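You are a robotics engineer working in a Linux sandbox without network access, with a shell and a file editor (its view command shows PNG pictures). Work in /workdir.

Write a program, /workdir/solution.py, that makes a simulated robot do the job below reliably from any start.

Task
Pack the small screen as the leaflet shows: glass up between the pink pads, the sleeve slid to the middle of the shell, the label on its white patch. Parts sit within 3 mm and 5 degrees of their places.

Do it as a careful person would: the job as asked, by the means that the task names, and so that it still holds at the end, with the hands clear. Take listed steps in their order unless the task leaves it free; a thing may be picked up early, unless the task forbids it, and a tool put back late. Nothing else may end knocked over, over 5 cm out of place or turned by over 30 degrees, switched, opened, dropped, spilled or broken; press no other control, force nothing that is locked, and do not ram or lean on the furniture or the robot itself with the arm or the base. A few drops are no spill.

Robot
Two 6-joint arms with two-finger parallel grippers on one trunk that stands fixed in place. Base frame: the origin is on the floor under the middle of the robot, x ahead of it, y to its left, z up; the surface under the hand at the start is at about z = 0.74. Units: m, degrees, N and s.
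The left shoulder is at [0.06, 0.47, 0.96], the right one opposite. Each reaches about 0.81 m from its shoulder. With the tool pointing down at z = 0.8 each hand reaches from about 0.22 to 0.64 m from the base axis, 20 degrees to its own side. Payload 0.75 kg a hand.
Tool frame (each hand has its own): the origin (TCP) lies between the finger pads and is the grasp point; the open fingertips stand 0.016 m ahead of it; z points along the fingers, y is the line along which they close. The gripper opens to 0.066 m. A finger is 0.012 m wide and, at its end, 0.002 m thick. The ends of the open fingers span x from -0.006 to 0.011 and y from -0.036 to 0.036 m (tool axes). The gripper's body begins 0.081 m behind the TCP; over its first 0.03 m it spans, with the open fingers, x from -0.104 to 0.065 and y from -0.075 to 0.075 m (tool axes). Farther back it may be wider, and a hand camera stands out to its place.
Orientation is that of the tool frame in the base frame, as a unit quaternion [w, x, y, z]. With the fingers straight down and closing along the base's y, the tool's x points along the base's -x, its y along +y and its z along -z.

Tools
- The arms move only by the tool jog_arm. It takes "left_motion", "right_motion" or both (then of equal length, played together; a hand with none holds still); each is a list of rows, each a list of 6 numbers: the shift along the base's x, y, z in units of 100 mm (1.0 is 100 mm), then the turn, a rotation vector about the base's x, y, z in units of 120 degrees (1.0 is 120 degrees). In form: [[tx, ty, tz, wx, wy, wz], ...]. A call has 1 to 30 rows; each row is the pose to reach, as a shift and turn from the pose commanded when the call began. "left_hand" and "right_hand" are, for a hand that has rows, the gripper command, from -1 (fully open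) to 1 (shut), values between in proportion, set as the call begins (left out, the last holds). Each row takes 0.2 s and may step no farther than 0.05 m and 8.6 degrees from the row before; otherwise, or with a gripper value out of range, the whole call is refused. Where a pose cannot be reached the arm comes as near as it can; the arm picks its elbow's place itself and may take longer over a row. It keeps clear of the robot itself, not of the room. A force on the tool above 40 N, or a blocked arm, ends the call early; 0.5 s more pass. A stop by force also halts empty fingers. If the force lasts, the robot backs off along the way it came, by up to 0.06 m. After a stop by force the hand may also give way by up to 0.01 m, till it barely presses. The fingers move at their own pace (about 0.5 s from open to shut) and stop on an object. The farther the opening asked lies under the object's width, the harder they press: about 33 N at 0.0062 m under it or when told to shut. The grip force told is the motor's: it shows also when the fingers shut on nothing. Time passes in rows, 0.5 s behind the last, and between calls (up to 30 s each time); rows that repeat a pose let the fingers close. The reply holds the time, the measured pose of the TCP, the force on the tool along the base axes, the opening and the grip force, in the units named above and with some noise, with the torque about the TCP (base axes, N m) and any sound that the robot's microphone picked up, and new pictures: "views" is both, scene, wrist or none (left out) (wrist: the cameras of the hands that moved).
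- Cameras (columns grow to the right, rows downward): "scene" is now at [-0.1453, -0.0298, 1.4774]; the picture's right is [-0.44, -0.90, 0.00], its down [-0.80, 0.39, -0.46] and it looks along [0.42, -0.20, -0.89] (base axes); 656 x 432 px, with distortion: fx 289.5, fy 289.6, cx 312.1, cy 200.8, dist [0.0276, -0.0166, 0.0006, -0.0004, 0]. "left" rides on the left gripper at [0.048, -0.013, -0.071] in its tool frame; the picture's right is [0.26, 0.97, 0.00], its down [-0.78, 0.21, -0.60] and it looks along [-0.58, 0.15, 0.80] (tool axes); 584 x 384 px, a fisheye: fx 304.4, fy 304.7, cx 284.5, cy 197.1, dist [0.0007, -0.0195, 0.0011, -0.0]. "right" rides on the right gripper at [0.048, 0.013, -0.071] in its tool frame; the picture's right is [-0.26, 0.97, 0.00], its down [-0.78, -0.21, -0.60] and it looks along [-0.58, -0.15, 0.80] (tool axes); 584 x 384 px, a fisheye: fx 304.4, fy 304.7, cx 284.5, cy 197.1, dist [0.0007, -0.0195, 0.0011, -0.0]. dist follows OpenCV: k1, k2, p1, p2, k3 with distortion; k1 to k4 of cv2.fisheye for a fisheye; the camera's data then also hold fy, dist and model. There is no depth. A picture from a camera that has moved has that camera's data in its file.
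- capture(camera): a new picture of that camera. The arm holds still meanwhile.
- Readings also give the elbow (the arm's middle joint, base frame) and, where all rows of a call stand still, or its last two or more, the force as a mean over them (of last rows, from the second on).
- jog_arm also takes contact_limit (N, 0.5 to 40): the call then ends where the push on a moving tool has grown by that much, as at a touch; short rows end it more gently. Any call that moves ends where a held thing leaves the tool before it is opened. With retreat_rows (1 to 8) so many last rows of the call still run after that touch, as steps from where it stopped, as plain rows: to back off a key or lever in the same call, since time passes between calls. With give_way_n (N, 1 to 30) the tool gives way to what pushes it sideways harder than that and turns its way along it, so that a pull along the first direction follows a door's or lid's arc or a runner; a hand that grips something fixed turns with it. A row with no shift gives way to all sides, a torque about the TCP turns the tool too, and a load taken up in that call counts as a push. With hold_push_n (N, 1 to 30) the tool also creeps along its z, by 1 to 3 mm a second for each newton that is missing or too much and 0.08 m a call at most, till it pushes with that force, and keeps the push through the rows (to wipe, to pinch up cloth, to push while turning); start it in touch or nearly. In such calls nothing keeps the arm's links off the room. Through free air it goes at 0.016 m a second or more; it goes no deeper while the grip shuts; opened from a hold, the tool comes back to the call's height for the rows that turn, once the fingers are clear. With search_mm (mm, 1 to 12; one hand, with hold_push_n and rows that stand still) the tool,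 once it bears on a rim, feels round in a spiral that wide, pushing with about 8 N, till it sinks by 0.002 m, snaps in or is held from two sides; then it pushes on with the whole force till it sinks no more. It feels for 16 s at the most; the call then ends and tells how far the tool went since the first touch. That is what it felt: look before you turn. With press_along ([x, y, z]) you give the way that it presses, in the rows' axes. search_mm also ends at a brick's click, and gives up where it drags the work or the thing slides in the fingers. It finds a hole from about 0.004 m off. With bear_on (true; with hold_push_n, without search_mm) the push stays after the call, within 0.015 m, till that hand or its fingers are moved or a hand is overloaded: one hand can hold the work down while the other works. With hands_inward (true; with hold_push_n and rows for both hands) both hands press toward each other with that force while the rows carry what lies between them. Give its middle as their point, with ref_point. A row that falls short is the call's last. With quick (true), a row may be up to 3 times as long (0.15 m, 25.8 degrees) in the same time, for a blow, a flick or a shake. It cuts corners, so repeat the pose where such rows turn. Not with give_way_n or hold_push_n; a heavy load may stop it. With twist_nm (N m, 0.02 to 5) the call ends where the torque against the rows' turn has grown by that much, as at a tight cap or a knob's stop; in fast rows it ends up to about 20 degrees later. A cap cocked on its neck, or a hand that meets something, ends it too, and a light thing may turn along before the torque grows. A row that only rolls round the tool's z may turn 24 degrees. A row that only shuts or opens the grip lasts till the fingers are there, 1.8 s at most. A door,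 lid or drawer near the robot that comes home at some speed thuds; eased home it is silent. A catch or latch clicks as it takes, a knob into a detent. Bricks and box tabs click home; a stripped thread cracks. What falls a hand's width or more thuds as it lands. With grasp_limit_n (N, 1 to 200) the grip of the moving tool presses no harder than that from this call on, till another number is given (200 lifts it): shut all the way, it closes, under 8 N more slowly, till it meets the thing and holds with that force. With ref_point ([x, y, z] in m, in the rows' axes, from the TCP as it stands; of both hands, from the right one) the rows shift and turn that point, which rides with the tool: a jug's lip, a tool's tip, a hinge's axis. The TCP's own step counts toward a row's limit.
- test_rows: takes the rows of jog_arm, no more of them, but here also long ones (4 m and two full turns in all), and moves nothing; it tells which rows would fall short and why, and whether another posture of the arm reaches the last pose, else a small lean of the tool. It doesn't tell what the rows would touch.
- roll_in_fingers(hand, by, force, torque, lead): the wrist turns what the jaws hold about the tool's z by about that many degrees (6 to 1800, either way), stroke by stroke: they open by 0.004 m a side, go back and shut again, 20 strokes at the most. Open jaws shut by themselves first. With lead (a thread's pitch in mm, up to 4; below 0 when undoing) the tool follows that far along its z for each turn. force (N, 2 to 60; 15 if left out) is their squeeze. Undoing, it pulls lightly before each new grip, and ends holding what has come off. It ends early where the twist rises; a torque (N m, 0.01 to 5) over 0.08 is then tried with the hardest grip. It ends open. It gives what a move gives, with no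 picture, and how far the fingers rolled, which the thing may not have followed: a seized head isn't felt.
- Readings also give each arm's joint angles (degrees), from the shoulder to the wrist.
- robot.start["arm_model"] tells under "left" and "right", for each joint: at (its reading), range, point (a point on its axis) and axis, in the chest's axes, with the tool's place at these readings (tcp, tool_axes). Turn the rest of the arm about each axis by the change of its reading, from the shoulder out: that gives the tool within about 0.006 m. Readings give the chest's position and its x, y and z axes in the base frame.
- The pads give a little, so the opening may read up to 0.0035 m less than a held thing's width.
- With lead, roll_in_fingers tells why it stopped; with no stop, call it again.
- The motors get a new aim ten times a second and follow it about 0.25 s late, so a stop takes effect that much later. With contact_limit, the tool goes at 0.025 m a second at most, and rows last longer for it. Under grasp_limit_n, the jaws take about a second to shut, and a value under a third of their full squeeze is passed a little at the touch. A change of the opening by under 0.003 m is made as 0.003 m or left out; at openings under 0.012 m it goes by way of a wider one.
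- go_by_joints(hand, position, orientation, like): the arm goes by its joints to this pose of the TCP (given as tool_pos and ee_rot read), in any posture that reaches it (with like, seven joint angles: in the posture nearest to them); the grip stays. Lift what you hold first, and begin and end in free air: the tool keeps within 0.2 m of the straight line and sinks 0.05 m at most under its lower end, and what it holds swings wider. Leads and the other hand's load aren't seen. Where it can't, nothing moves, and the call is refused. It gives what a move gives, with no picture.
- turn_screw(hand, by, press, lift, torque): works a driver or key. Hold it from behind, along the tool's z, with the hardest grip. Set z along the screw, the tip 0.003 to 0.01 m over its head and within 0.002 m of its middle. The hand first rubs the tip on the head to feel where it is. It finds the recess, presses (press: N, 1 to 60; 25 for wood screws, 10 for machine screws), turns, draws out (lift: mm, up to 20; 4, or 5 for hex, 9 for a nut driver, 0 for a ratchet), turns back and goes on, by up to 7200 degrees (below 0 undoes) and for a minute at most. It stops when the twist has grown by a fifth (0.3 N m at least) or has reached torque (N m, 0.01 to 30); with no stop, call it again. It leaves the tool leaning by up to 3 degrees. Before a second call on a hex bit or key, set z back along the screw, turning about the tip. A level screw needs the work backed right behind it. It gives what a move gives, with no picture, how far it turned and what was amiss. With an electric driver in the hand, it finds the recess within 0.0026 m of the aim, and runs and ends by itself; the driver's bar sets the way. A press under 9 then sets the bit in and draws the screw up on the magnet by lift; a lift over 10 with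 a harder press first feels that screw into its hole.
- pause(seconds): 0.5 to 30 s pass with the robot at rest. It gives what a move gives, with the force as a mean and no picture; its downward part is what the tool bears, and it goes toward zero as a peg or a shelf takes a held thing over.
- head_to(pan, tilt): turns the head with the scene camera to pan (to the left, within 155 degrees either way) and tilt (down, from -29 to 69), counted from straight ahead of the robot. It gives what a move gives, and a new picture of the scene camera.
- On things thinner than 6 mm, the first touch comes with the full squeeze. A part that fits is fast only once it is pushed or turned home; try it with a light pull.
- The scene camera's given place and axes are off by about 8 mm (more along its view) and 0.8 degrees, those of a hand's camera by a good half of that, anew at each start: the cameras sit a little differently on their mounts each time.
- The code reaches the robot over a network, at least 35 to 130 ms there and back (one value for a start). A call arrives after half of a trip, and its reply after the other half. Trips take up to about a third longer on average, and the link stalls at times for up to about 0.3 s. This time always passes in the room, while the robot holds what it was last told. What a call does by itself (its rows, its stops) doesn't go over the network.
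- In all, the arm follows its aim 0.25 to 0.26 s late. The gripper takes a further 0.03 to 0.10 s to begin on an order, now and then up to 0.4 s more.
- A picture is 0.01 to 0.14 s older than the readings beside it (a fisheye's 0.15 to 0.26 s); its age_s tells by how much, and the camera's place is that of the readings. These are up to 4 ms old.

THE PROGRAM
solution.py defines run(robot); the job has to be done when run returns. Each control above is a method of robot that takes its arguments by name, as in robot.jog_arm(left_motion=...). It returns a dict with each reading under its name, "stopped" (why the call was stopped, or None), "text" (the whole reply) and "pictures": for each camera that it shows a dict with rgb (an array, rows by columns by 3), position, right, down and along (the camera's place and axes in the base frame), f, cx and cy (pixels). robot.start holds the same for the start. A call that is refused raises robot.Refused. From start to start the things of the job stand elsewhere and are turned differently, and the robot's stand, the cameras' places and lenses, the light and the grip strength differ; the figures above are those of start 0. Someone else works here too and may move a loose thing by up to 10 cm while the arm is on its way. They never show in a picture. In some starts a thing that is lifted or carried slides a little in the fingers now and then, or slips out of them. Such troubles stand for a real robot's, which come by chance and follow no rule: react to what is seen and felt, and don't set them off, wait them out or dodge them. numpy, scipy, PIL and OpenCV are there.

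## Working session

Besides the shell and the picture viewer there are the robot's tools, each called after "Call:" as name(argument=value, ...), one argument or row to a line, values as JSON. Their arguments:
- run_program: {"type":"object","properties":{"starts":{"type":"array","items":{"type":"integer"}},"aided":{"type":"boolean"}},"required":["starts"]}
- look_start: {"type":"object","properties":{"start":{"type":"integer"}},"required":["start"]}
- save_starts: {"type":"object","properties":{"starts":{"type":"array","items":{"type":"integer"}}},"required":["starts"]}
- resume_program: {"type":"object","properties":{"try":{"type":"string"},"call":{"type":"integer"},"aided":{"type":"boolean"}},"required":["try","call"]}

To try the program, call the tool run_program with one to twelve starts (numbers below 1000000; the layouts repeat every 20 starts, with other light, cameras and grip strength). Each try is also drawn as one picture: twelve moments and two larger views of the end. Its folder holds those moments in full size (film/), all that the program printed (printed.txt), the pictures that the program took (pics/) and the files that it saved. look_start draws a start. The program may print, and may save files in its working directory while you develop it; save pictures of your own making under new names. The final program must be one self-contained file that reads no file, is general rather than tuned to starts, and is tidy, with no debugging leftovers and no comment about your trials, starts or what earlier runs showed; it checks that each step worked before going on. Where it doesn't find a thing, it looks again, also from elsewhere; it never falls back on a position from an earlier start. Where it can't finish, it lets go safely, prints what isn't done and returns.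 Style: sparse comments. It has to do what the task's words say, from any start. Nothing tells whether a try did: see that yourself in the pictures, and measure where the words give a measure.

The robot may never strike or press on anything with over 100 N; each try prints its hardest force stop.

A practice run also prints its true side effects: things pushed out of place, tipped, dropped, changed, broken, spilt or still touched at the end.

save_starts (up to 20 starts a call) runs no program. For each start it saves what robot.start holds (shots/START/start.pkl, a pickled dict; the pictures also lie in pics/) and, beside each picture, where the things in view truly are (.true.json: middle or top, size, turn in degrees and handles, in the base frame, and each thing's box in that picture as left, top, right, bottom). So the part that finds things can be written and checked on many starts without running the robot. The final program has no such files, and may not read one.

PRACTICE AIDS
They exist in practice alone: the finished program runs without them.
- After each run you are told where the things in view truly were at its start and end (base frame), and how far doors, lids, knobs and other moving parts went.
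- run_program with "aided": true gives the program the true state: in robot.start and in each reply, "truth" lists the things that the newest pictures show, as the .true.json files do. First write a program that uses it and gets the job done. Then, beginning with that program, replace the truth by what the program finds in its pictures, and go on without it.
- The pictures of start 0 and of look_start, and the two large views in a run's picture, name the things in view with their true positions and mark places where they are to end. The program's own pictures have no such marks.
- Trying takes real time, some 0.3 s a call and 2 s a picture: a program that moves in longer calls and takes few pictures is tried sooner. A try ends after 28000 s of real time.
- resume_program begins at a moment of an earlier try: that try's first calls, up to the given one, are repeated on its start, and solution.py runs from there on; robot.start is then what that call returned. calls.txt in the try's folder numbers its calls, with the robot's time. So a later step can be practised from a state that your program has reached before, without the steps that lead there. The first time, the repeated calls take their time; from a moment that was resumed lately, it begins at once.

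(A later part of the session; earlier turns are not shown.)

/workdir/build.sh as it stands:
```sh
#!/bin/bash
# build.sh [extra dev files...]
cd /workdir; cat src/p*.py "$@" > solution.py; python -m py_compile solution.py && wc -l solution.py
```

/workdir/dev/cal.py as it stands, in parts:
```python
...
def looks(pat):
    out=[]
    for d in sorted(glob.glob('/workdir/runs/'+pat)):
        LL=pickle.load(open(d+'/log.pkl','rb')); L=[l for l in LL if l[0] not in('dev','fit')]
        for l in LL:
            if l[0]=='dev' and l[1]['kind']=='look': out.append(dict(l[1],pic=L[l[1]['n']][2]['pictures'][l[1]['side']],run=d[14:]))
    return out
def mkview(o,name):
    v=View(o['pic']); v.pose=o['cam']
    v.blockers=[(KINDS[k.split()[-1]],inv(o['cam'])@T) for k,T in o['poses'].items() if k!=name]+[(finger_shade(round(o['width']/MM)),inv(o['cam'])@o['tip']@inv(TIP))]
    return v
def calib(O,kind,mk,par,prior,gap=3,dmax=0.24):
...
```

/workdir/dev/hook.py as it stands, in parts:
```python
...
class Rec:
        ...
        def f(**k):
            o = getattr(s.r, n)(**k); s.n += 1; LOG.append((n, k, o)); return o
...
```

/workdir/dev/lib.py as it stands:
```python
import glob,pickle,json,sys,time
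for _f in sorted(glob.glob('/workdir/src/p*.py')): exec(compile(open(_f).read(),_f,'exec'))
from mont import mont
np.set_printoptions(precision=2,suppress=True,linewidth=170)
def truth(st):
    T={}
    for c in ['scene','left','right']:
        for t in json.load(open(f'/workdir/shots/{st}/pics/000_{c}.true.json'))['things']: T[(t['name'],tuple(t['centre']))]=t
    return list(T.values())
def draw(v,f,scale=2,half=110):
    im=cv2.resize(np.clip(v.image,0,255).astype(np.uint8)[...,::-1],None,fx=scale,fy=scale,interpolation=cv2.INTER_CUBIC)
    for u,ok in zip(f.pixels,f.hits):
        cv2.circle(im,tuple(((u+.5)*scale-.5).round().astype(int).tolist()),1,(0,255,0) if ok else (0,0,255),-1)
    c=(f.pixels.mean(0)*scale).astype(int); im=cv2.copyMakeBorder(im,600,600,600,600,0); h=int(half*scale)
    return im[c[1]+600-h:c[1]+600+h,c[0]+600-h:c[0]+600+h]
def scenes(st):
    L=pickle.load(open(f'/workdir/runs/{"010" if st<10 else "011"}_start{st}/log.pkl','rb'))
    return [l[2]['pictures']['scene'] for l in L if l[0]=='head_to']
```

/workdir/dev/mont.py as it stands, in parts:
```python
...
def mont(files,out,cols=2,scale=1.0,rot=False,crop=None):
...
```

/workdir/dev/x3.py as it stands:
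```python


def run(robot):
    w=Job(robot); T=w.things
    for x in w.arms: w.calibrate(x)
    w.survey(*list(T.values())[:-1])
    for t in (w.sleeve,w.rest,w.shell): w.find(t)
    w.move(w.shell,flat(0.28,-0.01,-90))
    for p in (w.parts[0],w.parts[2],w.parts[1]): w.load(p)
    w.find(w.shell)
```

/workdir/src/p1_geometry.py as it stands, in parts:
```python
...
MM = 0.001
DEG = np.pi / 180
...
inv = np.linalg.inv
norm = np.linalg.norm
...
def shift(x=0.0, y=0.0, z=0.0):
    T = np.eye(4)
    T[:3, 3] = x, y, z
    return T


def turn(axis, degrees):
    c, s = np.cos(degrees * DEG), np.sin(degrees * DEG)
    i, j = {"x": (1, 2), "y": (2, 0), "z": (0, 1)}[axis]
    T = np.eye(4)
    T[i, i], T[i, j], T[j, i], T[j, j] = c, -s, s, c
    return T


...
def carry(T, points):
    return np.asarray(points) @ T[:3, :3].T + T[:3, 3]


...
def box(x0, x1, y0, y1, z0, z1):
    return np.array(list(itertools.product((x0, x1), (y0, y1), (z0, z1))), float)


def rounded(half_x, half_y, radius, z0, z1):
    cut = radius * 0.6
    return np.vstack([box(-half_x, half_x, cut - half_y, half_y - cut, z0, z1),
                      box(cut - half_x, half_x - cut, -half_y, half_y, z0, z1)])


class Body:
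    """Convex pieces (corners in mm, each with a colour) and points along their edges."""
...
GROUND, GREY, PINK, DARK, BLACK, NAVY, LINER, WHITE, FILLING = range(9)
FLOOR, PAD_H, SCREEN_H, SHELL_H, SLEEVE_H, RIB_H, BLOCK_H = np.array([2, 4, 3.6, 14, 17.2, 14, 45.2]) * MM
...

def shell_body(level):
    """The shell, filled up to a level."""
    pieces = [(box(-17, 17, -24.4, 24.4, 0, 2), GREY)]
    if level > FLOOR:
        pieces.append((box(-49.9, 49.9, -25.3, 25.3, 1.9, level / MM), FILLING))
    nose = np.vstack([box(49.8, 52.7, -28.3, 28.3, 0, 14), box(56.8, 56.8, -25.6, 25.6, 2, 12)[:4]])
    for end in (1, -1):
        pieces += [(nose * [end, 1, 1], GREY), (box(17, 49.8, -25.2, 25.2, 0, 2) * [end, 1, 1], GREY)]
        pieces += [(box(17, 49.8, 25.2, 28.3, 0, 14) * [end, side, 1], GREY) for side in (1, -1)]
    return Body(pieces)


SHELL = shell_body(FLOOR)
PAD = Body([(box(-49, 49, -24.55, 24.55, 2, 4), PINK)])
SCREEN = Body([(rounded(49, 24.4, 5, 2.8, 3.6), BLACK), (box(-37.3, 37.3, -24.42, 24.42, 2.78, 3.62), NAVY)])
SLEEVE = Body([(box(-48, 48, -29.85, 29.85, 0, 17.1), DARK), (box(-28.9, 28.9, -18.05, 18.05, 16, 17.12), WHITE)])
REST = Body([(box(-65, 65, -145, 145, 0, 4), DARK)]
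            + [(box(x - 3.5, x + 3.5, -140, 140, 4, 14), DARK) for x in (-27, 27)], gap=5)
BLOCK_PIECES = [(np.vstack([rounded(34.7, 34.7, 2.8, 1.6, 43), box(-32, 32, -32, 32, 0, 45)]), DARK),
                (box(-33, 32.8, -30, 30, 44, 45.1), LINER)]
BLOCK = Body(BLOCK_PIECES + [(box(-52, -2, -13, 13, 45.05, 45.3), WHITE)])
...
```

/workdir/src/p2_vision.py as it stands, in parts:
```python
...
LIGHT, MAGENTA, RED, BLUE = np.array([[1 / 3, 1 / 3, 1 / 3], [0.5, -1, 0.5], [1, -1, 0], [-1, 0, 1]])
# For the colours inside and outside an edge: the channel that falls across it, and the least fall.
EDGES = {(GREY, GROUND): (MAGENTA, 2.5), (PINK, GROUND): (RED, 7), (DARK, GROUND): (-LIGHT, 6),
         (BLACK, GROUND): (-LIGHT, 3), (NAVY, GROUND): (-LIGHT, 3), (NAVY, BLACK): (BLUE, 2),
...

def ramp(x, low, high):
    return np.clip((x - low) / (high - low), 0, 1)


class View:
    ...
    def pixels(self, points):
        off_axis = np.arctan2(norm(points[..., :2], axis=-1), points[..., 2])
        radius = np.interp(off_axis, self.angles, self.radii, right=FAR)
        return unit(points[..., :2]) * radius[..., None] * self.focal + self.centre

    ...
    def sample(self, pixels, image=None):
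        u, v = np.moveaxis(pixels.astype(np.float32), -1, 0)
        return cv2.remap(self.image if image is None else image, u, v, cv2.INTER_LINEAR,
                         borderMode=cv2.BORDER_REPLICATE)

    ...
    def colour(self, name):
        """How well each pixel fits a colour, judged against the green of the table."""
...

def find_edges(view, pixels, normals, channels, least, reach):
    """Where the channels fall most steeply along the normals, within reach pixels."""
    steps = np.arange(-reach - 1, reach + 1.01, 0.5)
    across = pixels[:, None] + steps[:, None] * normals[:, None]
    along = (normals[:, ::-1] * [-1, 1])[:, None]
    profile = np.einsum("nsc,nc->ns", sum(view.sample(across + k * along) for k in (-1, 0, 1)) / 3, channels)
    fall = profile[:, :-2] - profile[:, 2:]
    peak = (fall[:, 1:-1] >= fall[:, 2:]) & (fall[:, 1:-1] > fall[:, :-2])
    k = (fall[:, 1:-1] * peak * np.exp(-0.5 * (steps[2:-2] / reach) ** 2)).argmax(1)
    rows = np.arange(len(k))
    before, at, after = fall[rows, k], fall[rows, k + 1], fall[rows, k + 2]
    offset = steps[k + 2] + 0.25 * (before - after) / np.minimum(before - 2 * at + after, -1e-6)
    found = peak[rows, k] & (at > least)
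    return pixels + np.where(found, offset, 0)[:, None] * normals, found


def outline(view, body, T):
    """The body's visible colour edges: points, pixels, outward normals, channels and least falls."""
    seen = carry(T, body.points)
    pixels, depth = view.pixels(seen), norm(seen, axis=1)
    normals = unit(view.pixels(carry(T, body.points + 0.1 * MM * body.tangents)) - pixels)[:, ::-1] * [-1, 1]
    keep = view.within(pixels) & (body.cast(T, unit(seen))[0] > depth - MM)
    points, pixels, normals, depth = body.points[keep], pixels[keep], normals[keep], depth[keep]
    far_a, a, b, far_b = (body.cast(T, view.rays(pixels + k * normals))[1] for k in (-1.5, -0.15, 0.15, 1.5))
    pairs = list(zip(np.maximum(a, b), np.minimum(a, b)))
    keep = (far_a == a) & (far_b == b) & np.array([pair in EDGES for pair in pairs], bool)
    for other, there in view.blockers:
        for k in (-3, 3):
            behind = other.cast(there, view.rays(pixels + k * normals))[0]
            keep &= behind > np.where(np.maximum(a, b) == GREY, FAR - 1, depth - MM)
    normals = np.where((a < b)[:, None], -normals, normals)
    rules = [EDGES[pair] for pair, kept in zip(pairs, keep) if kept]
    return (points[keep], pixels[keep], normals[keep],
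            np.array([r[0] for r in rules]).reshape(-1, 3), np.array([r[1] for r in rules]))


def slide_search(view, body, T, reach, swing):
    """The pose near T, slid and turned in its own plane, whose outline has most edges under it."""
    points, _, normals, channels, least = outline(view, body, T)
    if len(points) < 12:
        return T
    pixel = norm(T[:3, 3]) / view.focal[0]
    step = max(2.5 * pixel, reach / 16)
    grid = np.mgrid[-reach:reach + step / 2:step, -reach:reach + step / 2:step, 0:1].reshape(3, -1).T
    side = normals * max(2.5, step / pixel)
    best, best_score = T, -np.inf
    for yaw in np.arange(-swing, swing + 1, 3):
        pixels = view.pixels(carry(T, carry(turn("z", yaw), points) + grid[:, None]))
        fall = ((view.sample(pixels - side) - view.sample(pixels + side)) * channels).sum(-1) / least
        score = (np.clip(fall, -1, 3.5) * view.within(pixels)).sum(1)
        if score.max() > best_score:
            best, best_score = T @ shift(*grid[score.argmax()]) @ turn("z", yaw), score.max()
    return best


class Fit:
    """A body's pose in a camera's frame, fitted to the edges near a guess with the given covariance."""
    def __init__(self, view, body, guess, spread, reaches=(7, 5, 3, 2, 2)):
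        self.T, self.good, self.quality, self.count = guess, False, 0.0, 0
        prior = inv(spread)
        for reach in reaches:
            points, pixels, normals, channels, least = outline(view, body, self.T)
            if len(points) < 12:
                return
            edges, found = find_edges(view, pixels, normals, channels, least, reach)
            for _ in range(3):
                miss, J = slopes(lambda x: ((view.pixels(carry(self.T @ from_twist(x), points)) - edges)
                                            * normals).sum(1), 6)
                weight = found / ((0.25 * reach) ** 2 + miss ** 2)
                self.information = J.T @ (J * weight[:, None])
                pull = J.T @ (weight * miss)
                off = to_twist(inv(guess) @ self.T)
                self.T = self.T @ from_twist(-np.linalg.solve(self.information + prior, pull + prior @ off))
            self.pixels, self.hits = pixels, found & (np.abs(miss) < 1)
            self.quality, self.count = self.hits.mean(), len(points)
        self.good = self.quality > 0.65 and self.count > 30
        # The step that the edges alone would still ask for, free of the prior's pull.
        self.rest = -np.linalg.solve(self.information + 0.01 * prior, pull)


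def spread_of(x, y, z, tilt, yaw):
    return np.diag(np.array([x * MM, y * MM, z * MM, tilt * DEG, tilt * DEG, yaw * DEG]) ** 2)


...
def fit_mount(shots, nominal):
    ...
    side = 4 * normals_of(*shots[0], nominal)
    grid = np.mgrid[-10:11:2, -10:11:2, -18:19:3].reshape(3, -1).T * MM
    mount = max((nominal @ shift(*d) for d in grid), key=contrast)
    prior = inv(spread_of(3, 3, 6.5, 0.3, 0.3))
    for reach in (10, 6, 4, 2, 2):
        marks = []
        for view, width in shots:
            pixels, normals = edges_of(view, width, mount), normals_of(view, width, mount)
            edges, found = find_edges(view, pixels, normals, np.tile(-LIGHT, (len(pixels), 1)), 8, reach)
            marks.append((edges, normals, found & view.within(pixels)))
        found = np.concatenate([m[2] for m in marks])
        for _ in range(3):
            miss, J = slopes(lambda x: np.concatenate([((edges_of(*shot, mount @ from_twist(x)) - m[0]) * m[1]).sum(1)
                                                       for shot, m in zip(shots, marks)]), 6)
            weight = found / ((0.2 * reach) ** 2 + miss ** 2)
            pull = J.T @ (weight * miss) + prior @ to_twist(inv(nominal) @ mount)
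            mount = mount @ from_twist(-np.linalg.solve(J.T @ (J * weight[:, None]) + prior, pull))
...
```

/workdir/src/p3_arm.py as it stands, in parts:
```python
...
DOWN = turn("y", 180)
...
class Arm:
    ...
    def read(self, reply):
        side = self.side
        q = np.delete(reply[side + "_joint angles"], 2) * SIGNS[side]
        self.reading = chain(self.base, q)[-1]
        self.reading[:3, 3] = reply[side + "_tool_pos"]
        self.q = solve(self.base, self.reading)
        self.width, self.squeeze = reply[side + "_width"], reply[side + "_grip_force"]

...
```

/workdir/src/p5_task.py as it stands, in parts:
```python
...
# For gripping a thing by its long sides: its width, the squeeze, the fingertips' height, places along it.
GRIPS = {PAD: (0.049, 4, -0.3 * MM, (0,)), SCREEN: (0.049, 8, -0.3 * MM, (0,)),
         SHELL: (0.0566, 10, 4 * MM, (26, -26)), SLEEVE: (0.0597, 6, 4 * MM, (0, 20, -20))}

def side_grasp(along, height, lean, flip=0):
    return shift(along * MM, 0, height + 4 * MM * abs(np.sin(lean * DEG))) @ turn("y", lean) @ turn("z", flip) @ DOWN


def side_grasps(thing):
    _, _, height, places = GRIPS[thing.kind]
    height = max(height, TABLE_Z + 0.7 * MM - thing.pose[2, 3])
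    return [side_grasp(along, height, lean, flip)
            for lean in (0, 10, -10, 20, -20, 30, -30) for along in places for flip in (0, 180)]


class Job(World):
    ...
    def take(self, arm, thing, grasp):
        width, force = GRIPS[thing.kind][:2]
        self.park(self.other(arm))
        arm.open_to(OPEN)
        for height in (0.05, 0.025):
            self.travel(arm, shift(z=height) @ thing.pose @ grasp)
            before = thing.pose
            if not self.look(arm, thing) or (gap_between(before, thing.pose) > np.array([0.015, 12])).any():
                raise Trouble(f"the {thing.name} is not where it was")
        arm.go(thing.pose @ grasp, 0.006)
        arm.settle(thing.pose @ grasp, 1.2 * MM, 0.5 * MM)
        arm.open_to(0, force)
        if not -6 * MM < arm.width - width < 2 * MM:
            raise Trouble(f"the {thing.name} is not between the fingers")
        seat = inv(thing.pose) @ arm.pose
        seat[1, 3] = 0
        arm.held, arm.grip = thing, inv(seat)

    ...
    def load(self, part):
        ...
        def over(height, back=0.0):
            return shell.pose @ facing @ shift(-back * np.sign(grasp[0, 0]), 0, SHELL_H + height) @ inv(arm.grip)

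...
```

View /workdir/v/a.png

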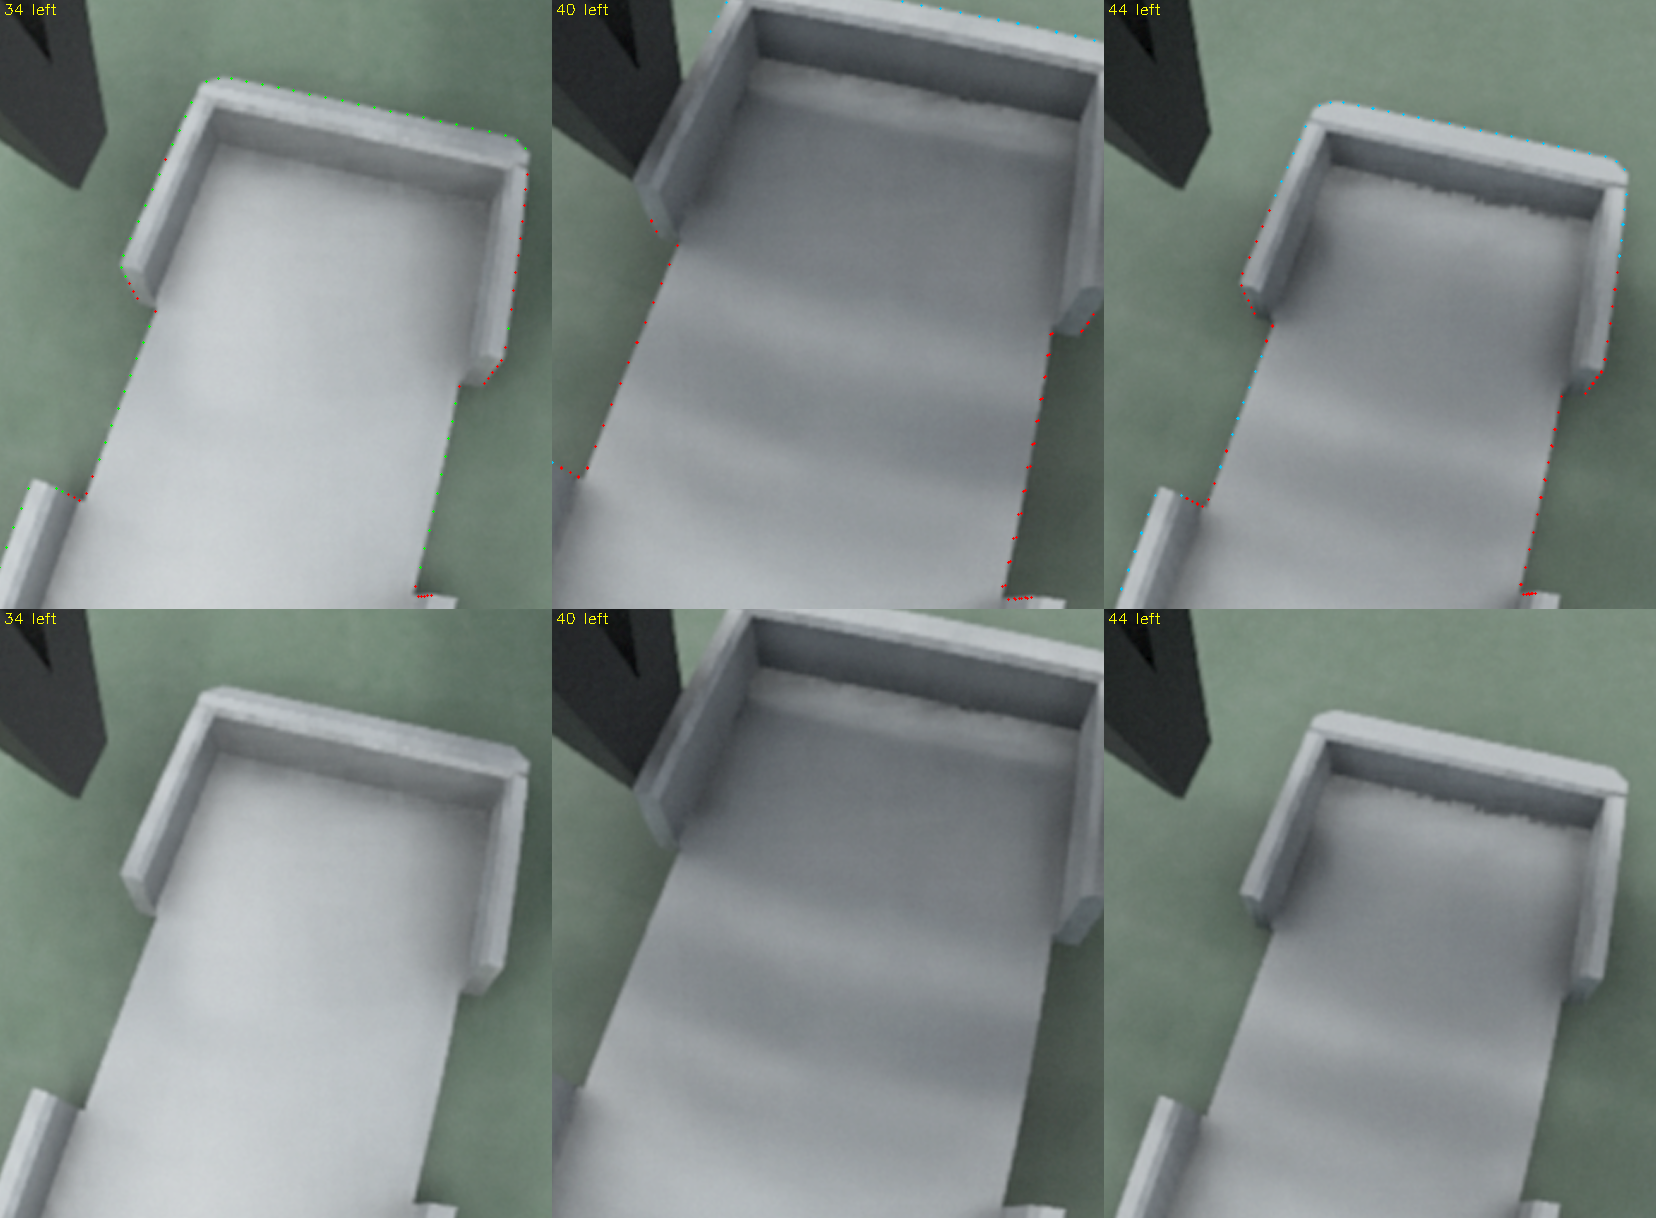

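```bash
cd /workdir/dev && cat > d2.py <<'E'
from cal import *
O=looks('017_*')+looks('013_start[0-9]')
for o in O:
    if o['wanted']!=['shell'] : continue
    T=inv(o['cam'])@o['poses'].get('shell',np.eye(4))
    if norm(T[:3,3])>0.17: continue
    v=mkview(o,'shell'); f=Fit(v,SHELL,T,spread_of(2,2,2,1,2)); P,px,n,ch,le=outline(v,SHELL,f.T)
    raw=np.asarray(o['pic']['rgb'],np.float32); st=np.arange(-5,5.1,1)
    print(o['run'],o['n'],round(f.quality,2))
    for side in (1,-1):
        k=(np.abs(P[:,0])<0.014)&(P[:,1]*side>0.02)
        if k.sum()<3: continue
        prof=v.sample(px[k][:,None]+st[:,None]*n[k][:,None],raw)
        print('  L',(prof@LIGHT).mean(0).round(0),' M',(prof@MAGENTA).mean(0).round(1),'sd',(prof@MAGENTA).std(0).mean().round(1))
E
python d2.py
```

```text
017_start12 32 0.71
  L [169. 169. 170. 168. 150. 114.  87.  80.  82.  83.  83.]  M [ -1.6  -1.5  -1.6  -2.6  -4.7  -8.  -11.3 -13.4 -14.3 -14.8 -14.9] sd 0.9
  L [157. 156. 156. 153. 137. 101.  76.  72.  74.  74.  75.]  M [ -1.5  -1.6  -1.7  -2.4  -4.5  -7.5 -10.7 -12.6 -13.2 -13.5 -14.2] sd 0.7
017_start12 34 0.67
  L [169. 169. 169. 167. 151. 115.  87.  81.  82.  83.  83.]  M [ -1.8  -1.7  -1.9  -2.7  -5.   -8.4 -11.5 -13.4 -14.5 -14.7 -14.8] sd 0.8
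  L [156. 156. 156. 154. 137.  99.  74.  71.  72.  73.  74.]  M [ -1.6  -1.9  -1.9  -2.7  -4.5  -7.3 -10.1 -11.7 -12.6 -13.  -13.7] sd 0.9
017_start12 44 0.51
  L [130. 131. 132. 131. 117.  90.  70.  67.  68.  69.  70.]  M [ -1.   -1.3  -1.7  -2.6  -4.1  -7.1  -9.7 -11.4 -12.  -12.2 -12.5] sd 0.8
  L [120. 121. 122. 120. 105.  76.  57.  55.  56.  57.  58.]  M [ -1.3  -1.1  -1.   -1.7  -3.4  -5.4  -7.5  -8.8  -9.3  -9.8 -10.1] sd 0.8
013_start0 81 0.91
  L [180. 179. 180. 179. 162. 115.  82.  79.  81.  82.  83.]  M [  1.1   1.2   0.9   0.2  -2.2  -6.3 -10.6 -13.  -13.3 -13.3 -13.7] sd 0.9
  L [229. 228. 228. 227. 209. 154. 115. 112. 114. 116. 117.]  M [ -0.    0.2  -0.2  -1.1  -3.7  -8.4 -12.5 -15.1 -16.1 -16.6 -16.8] sd 1.0
013_start3 82 0.65
  L [169. 169. 168. 163. 143. 110.  84.  78.  81.  84.  87.]  M [ -4.4  -4.2  -4.3  -5.   -6.8  -9.5 -12.1 -14.2 -15.8 -16.  -17.1] sd 1.5
  L [187. 187. 187. 183. 165. 134. 111. 104. 103. 105. 106.]  M [ -4.6  -4.3  -4.   -5.5  -8.4 -12.9 -16.5 -18.7 -19.7 -20.  -20.8] sd 1.3
013_start9 90 0.81
  L [211. 210. 211. 209. 171. 113.  89.  92.  95.  97.  99.]  M [ -1.4  -1.3  -1.9  -2.7  -5.5  -9.6 -13.7 -15.6 -16.5 -16.8 -17. ] sd 1.1
  L [232. 232. 232. 234. 221. 161. 122. 120. 123. 125. 127.]  M [ -1.5  -1.9  -1.5  -2.9  -5.9 -11.6 -17.3 -20.1 -21.2 -22.1 -22.2] sd 0.9
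```

```bash
cd /workdir && python - <<'E'
s=open('src/p2_vision.py').read()
a=s.index("def find_edges"); b=s.index("def outline")
s=s[:a]+'''def find_edges(view, pixels, normals, channels, least, reach):
    """Where the channels fall most along the normals, within reach pixels, and whether they fall enough."""
    steps = np.arange(-reach - 2, reach + 2.01, 0.5)
    across = pixels[:, None] + steps[:, None] * normals[:, None]
    along = (normals[:, ::-1] * [-1, 1])[:, None]
    profile = sum(view.sample(across + k * along) for k in (-1, 0, 1)) / 3
    change = profile[:, :-6] - profile[:, 6:]
    fall = np.einsum("nsc,nc->ns", change, channels)
    peak = (fall[:, 1:-1] >= fall[:, 2:]) & (fall[:, 1:-1] > fall[:, :-2])
    k = (fall[:, 1:-1] * peak * np.exp(-0.5 * (steps[4:-4] / reach) ** 2)).argmax(1)
    rows = np.arange(len(k))
    found = peak[rows, k] & (fall[rows, k + 1] > least)
    # Hue is blurred in these pictures, so the exact place comes from the whole change of colour.
    steep = np.einsum("nsc,nc->ns", profile[:, :-2] - profile[:, 2:], change[rows, k + 1])
    k = k + 1 + steep[rows[:, None], k[:, None] + np.arange(1, 6)].argmax(1)
    before, at, after = steep[rows, k - 1], steep[rows, k], steep[rows, k + 1]
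    offset = steps[k + 1] + np.clip(0.25 * (before - after) / np.minimum(before - 2 * at + after, -1e-6), -0.3, 0.3)
    return pixels + np.where(found, offset, 0)[:, None] * normals, found


'''+s[b:]
a=s.index("EDGES = {"); b=s.index("def ramp")
s=s[:a]+'''EDGES = {(GREY, GROUND): (MAGENTA, 3.5), (PINK, GROUND): (RED, 12), (DARK, GROUND): (-LIGHT, 10),
         (BLACK, GROUND): (-LIGHT, 5), (NAVY, GROUND): (-LIGHT, 5), (NAVY, BLACK): (BLUE, 3.5),
         (WHITE, DARK): (LIGHT, 25), (LINER, DARK): (LIGHT, 25), (WHITE, GROUND): (LIGHT, 15), (WHITE, LINER): (BLUE, 9)}


'''+s[b:]
s=s.replace("score = (np.clip(fall, -1, 3.5)","score = (np.clip(fall, -0.5, 2)")
s=s.replace("np.tile(-LIGHT, (len(pixels), 1)), 8, reach)","np.tile(-LIGHT, (len(pixels), 1)), 16, reach)")
s=s.replace("self.pixels, self.hits = pixels, found & (np.abs(miss) < 1)","close = np.maximum(1, 0.45 * MM * view.focal[0] / norm(carry(self.T, points), axis=1))\n            self.pixels, self.hits = pixels, found & (np.abs(miss) < close)")
open('src/p2_vision.py','w').write(s)
E
cd dev && cat > c3.py <<'E'
from cal import *
O=looks('01[2367]_*')
def scr(L=49,W=24.4,r=5,z0=2.8,a=37.3): return [(rounded(L,W,r,z0,3.6),BLACK),(box(-a,a,-W-.02,W+.02,z0-.02,3.62),NAVY)]
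def pad(L=49,W=24.5,z0=1): return [(box(-L,L,-W,W,z0,4),PINK)]
def slv(L=48,W=29.8,H=17.2,pl=29,pw=18): return [(box(-L,L,-W,W,0,H),DARK),(box(-pl,pl,-pw,pw,16,H+.02),WHITE)]
def shl(L=56.8,W=28.3,H=14,nl=4.1,ty=2.7,tt=2,tb=2,nh=17,fw=24.4,ft=2,wi=25.2):
    P=[(box(-nh,nh,-fw,fw,0,ft),GREY)]; nose=np.vstack([box(49.8,L-nl,-W,W,0,H),box(L,L,ty-W,W-ty,tb,H-tt)[:4]])
    for e in (1,-1):
        P+=[(nose*[e,1,1],GREY),(box(nh,49.8,-wi,wi,0,ft)*[e,1,1],GREY)]+[(box(nh,49.8,wi,W,0,H)*[e,s,1],GREY) for s in (1,-1)]
    return P
def rst(a=65,b=145,h=4,z0=0,rl=140): return [(box(-a,a,-b,b,z0,h),DARK)]+[(box(x-3.5,x+3.5,-rl,rl,h,14),DARK) for x in (-27,27)]
if __name__=='__main__':
    z=lambda obs:print('   z',np.percentile([(o['o']['cam']@o['T'])[2,3]*1000 for o in obs],[10,50,90]))
    z(calib(O,'screen',scr,dict(L=49,W=24.4,r=5,z0=2.8,a=37.3),dict(W=1,a=2,z0=0.5)))
    z(calib(O,'pad',pad,dict(L=49,W=24.5,z0=2),dict(W=1,z0=1)))
    z(calib(O,'sleeve',slv,dict(L=48,W=29.85,H=17.1,pl=28.9,pw=18.05),dict(W=1,H=.2,pl=2,pw=2)))
    obs=calib(O,'shell',shl,dict(L=56.8,W=28.3,H=14,nl=4.1,ty=2.7,tt=2,tb=2,nh=17,fw=24.4,ft=2,wi=25.2),dict(W=1,nl=1,ty=1,tt=1,tb=1,nh=1,fw=1,ft=1,wi=1)); z(obs)
    ims=[draw(o['v'],o['f'],2,100) for o in obs[3::5][:8]]
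    obs=calib(O,'rest',rst,dict(a=65,b=145,h=4,z0=0,rl=140),dict(a=2,h=1,rl=3),gap=5,dmax=0.4); z(obs)
    mont(ims+[draw(o['v'],o['f'],1,200) for o in obs[:4]],'../v/a.png',4)
E
python c3.py | grep -B1 "   z"
```

```text
30 28 [0.84 0.14] 0.51 {'L': 49.0, 'W': 24.39, 'r': 5.0, 'z0': 3.67, 'a': 37.25}
   z [752.62 752.9  753.26]
--
63 63 [1.   0.07] 0.94 {'L': 49.0, 'W': 24.5, 'z0': 3.09}
   z [752.54 752.99 753.36]
--
36 35 [0.97 0.09] 0.79 {'L': 48.0, 'W': 29.87, 'H': 16.97, 'pl': 28.9, 'pw': 18.09}
   z [739.67 739.89 740.17]
--
34 34 [0.92 0.13] 0.78 {'L': 56.8, 'W': 28.1, 'H': 14.0, 'nl': 4.23, 'ty': 2.44, 'tt': 2.32, 'tb': 5.57, 'nh': 16.88, 'fw': 24.3, 'ft': 1.56, 'wi': 25.19}
   z [738.95 740.25 740.74]
--
13 13 [0.91 0.1 ] 0.82 {'a': 65.18, 'b': 145.0, 'h': 3.52, 'z0': 0.0, 'rl': 139.55}
   z [740.03 740.24 740.42]
```

View /workdir/v/a.png

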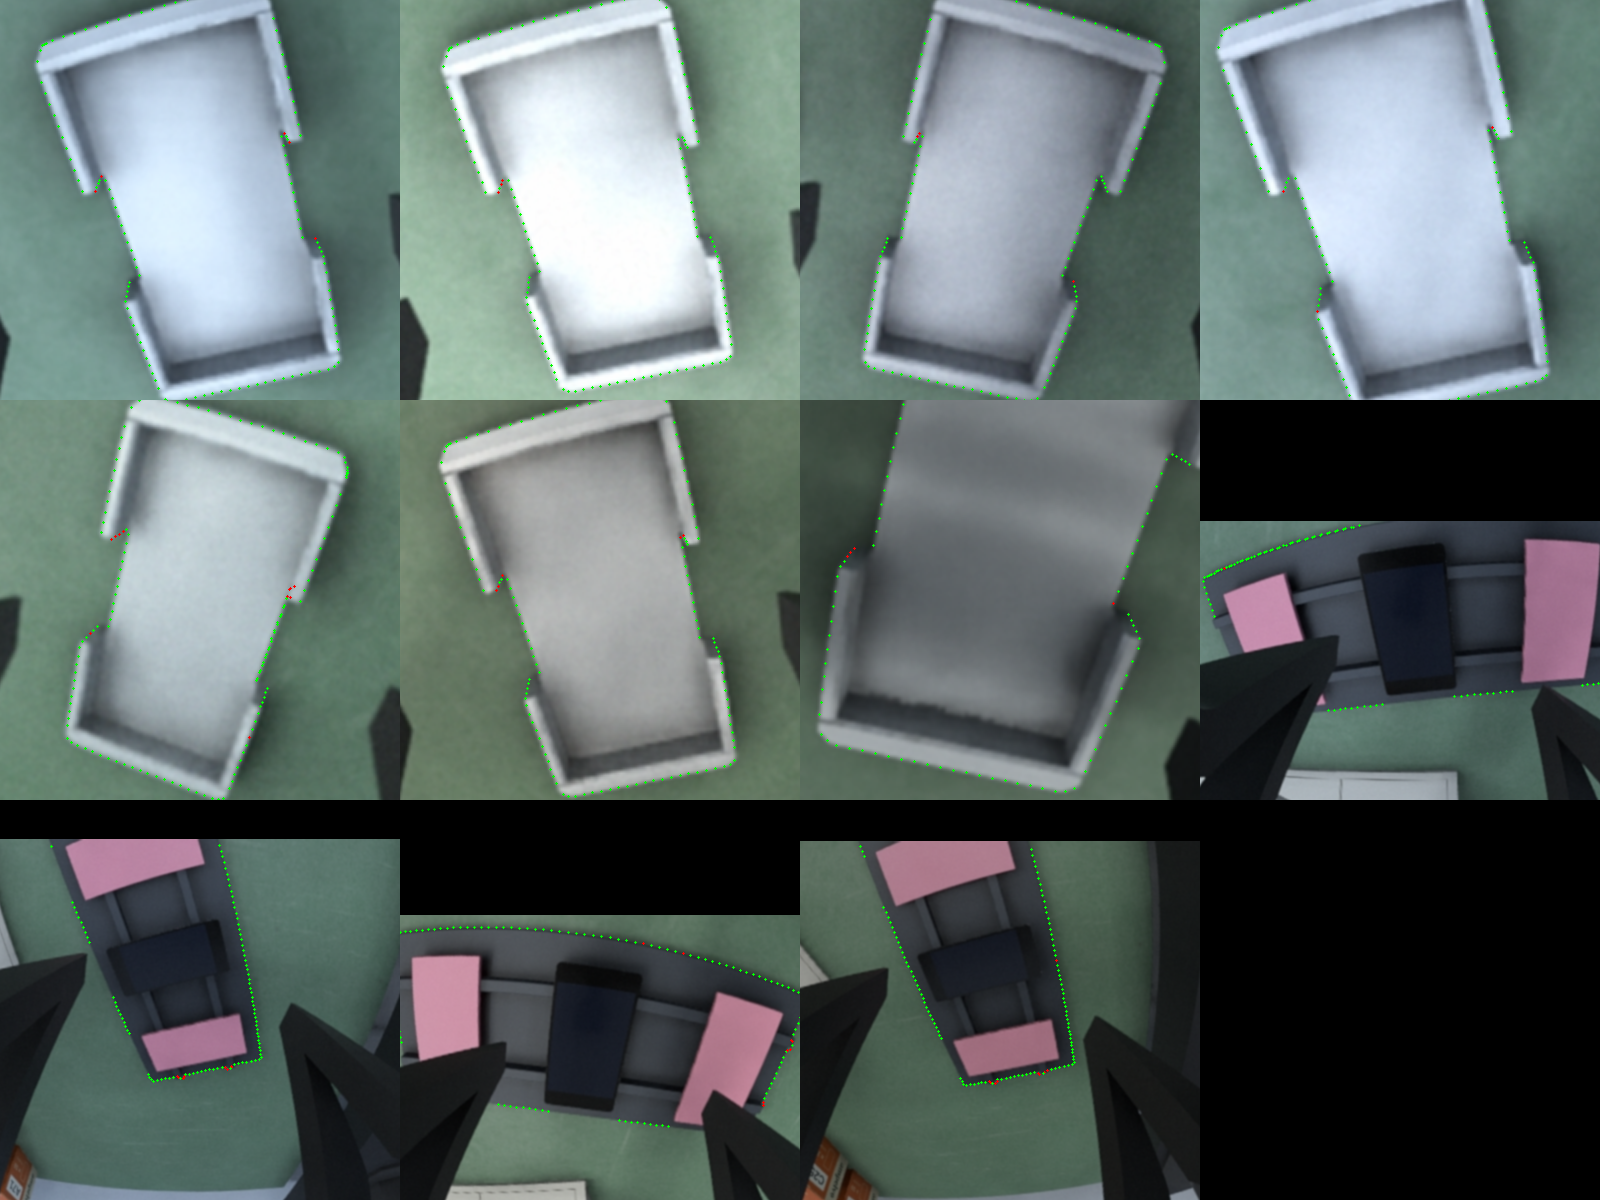

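```bash
cd /workdir && python - <<'E'
s=open('src/p1_geometry.py').read()
a=s.index("def shell_body"); b=s.index("BLOCK_PIECES =")
s=s[:a]+'''def shell_body(level):
    """The shell, filled up to a level."""
    pieces = [(box(-16.9, 16.9, -24.3, 24.3, 0, 1.7), GREY)]
    if level > FLOOR:
        pieces.append((box(-49.9, 49.9, -25.3, 25.3, 1.6, level / MM), FILLING))
    nose = np.vstack([box(49.8, 52.6, -28.13, 28.13, 0, 14), box(56.85, 56.85, -25.7, 25.7, 4, 11.7)[:4]])
    for end in (1, -1):
        pieces += [(nose * [end, 1, 1], GREY), (box(16.9, 49.8, -25.2, 25.2, 0, 1.7) * [end, 1, 1], GREY)]
        pieces += [(box(16.9, 49.8, 25.2, 28.13, 0, 14) * [end, side, 1], GREY) for side in (1, -1)]
    return Body(pieces)


SHELL = shell_body(FLOOR)
# The pads' and the screen's edges are rounded, so their outlines lie a little below their tops.
PAD = Body([(box(-49, 49, -24.5, 24.5, 2.2, 3), PINK)], gap=2)
SCREEN = Body([(rounded(49, 24.4, 5, 2.3, 2.6), BLACK), (box(-37.25, 37.25, -24.42, 24.42, 2.28, 2.62), NAVY)], gap=2)
SLEEVE = Body([(box(-48, 48, -29.85, 29.85, 0, 17), DARK), (box(-28.9, 28.9, -18.1, 18.1, 16, 17.02), WHITE)])
REST = Body([(box(-65.2, 65.2, -145, 145, 0, 3.5), DARK)]
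            + [(box(x - 3.5, x + 3.5, -139.5, 139.5, 3.5, 14), DARK) for x in (-27, 27)], gap=5)
'''+s[b:]
open('src/p1_geometry.py','w').write(s)
s=open('src/p5_task.py').read()
s=s.replace('''GRIPS = {PAD: (0.049, 4, -0.3 * MM, (0,)), SCREEN: (0.049, 8, -0.3 * MM, (0,)),
         SHELL: (0.0566, 10, 4 * MM, (26, -26)), SLEEVE: (0.0597, 6, 4 * MM, (0, 20, -20))}''','''GRIPS = {PAD: (0.045, 2, -0.3 * MM, (3,)), SCREEN: (0.049, 8, -0.3 * MM, (3,)),
         SHELL: (0.056, 10, 4 * MM, (26, -26)), SLEEVE: (0.059, 6, 4 * MM, (10, -20))}''')
s=s.replace('''    return shift(along * MM, 0, height + 4 * MM * abs(np.sin(lean * DEG))) @ turn("y", lean) @ turn("z", flip) @ DOWN
''','''    """A pose of the fingertips on a thing; along counts toward the camera, as does a positive lean."""
    return turn("z", flip) @ shift(-along * MM, 0, height + 4 * MM * abs(np.sin(lean * DEG))) @ turn("y", -lean) @ DOWN
''')
s=s.replace("for lean in (0, 10, -10, 20, -20, 30, -30) for along in places for flip in (0, 180)]","for along in places for lean in (0, 10, -10, 20, -20, 30, -30) for flip in (0, 180)]")
s=s.replace("-6 * MM < arm.width - width < 2 * MM","abs(arm.width - width) < 5 * MM")
s=s.replace("shift(-back * np.sign(grasp[0, 0]), 0,","shift(-back * np.sign(grasp[0, 0]), 0,")
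open('src/p5_task.py','w').write(s)
E
./build.sh dev/x3.py dev/hook.py
```

```text
1130 solution.py
```

Call:
run_program(
  starts=[12],
)

```text
start 12: the program ran to its end; ended at 335 s after 218 calls; force stops 0; side effects: none; picture: runs/018_start12/film.png
truly, at the start (base frame, m): moulded screen shell middle [0.382, -0.034, 0.747], turned 167.0 degrees; foam pad middle [0.336, 0.126, 0.756], turned 3.0 degrees; small phone screen middle [0.33, 0.221, 0.756], turned 3.0 degrees; foam pad middle [0.325, 0.316, 0.756], turned 3.0 degrees; card sleeve middle [0.43, -0.217, 0.749], turned -169.0 degrees; sleeve label middle [0.53, -0.309, 0.785], turned -34.0 degrees; label block middle [0.552, -0.324, 0.762], turned -124.0 degrees; ribbed pad rest middle [0.33, 0.221, 0.747], turned -87.0 degrees; sleeve leaflet middle [0.631, 0.078, 0.873], turned -70.0 degrees
truly, at the end (base frame, m): moulded screen shell middle [0.279, 0.003, 0.747], turned -92.0 degrees; foam pad middle [0.258, -0.005, 0.756], turned -91.0 degrees; small phone screen middle [0.261, -0.015, 0.76], turned -94.0 degrees; foam pad middle [0.261, -0.021, 0.763], turned -91.0 degrees; card sleeve middle [0.43, -0.217, 0.749], turned -169.0 degrees; sleeve label middle [0.53, -0.309, 0.785], turned -34.0 degrees; ribbed pad rest middle [0.33, 0.221, 0.747], turned -87.0 degrees; label block middle [0.552, -0.324, 0.762], turned -124.0 degrees; sealed ampelvo carton middle [0.767, 0.485, 0.791], turned -93.0 degrees; sealed ampelvo carton middle [0.773, 0.62, 0.791], turned -88.0 degrees
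Traceback (most recent call last):
  File "solution.py", line 1128, in run
    try: _run(REC)
         ~~~~^^^^^
  File "solution.py", line 1069, in run
    w.find(w.shell)
    ~~~~~~^^^^^^^^^
  File "solution.py", line 952, in find
    raise Trouble(f"the {thing.name} is nowhere to be seen")
<run_path>.Trouble: the shell is nowhere to be seen
```

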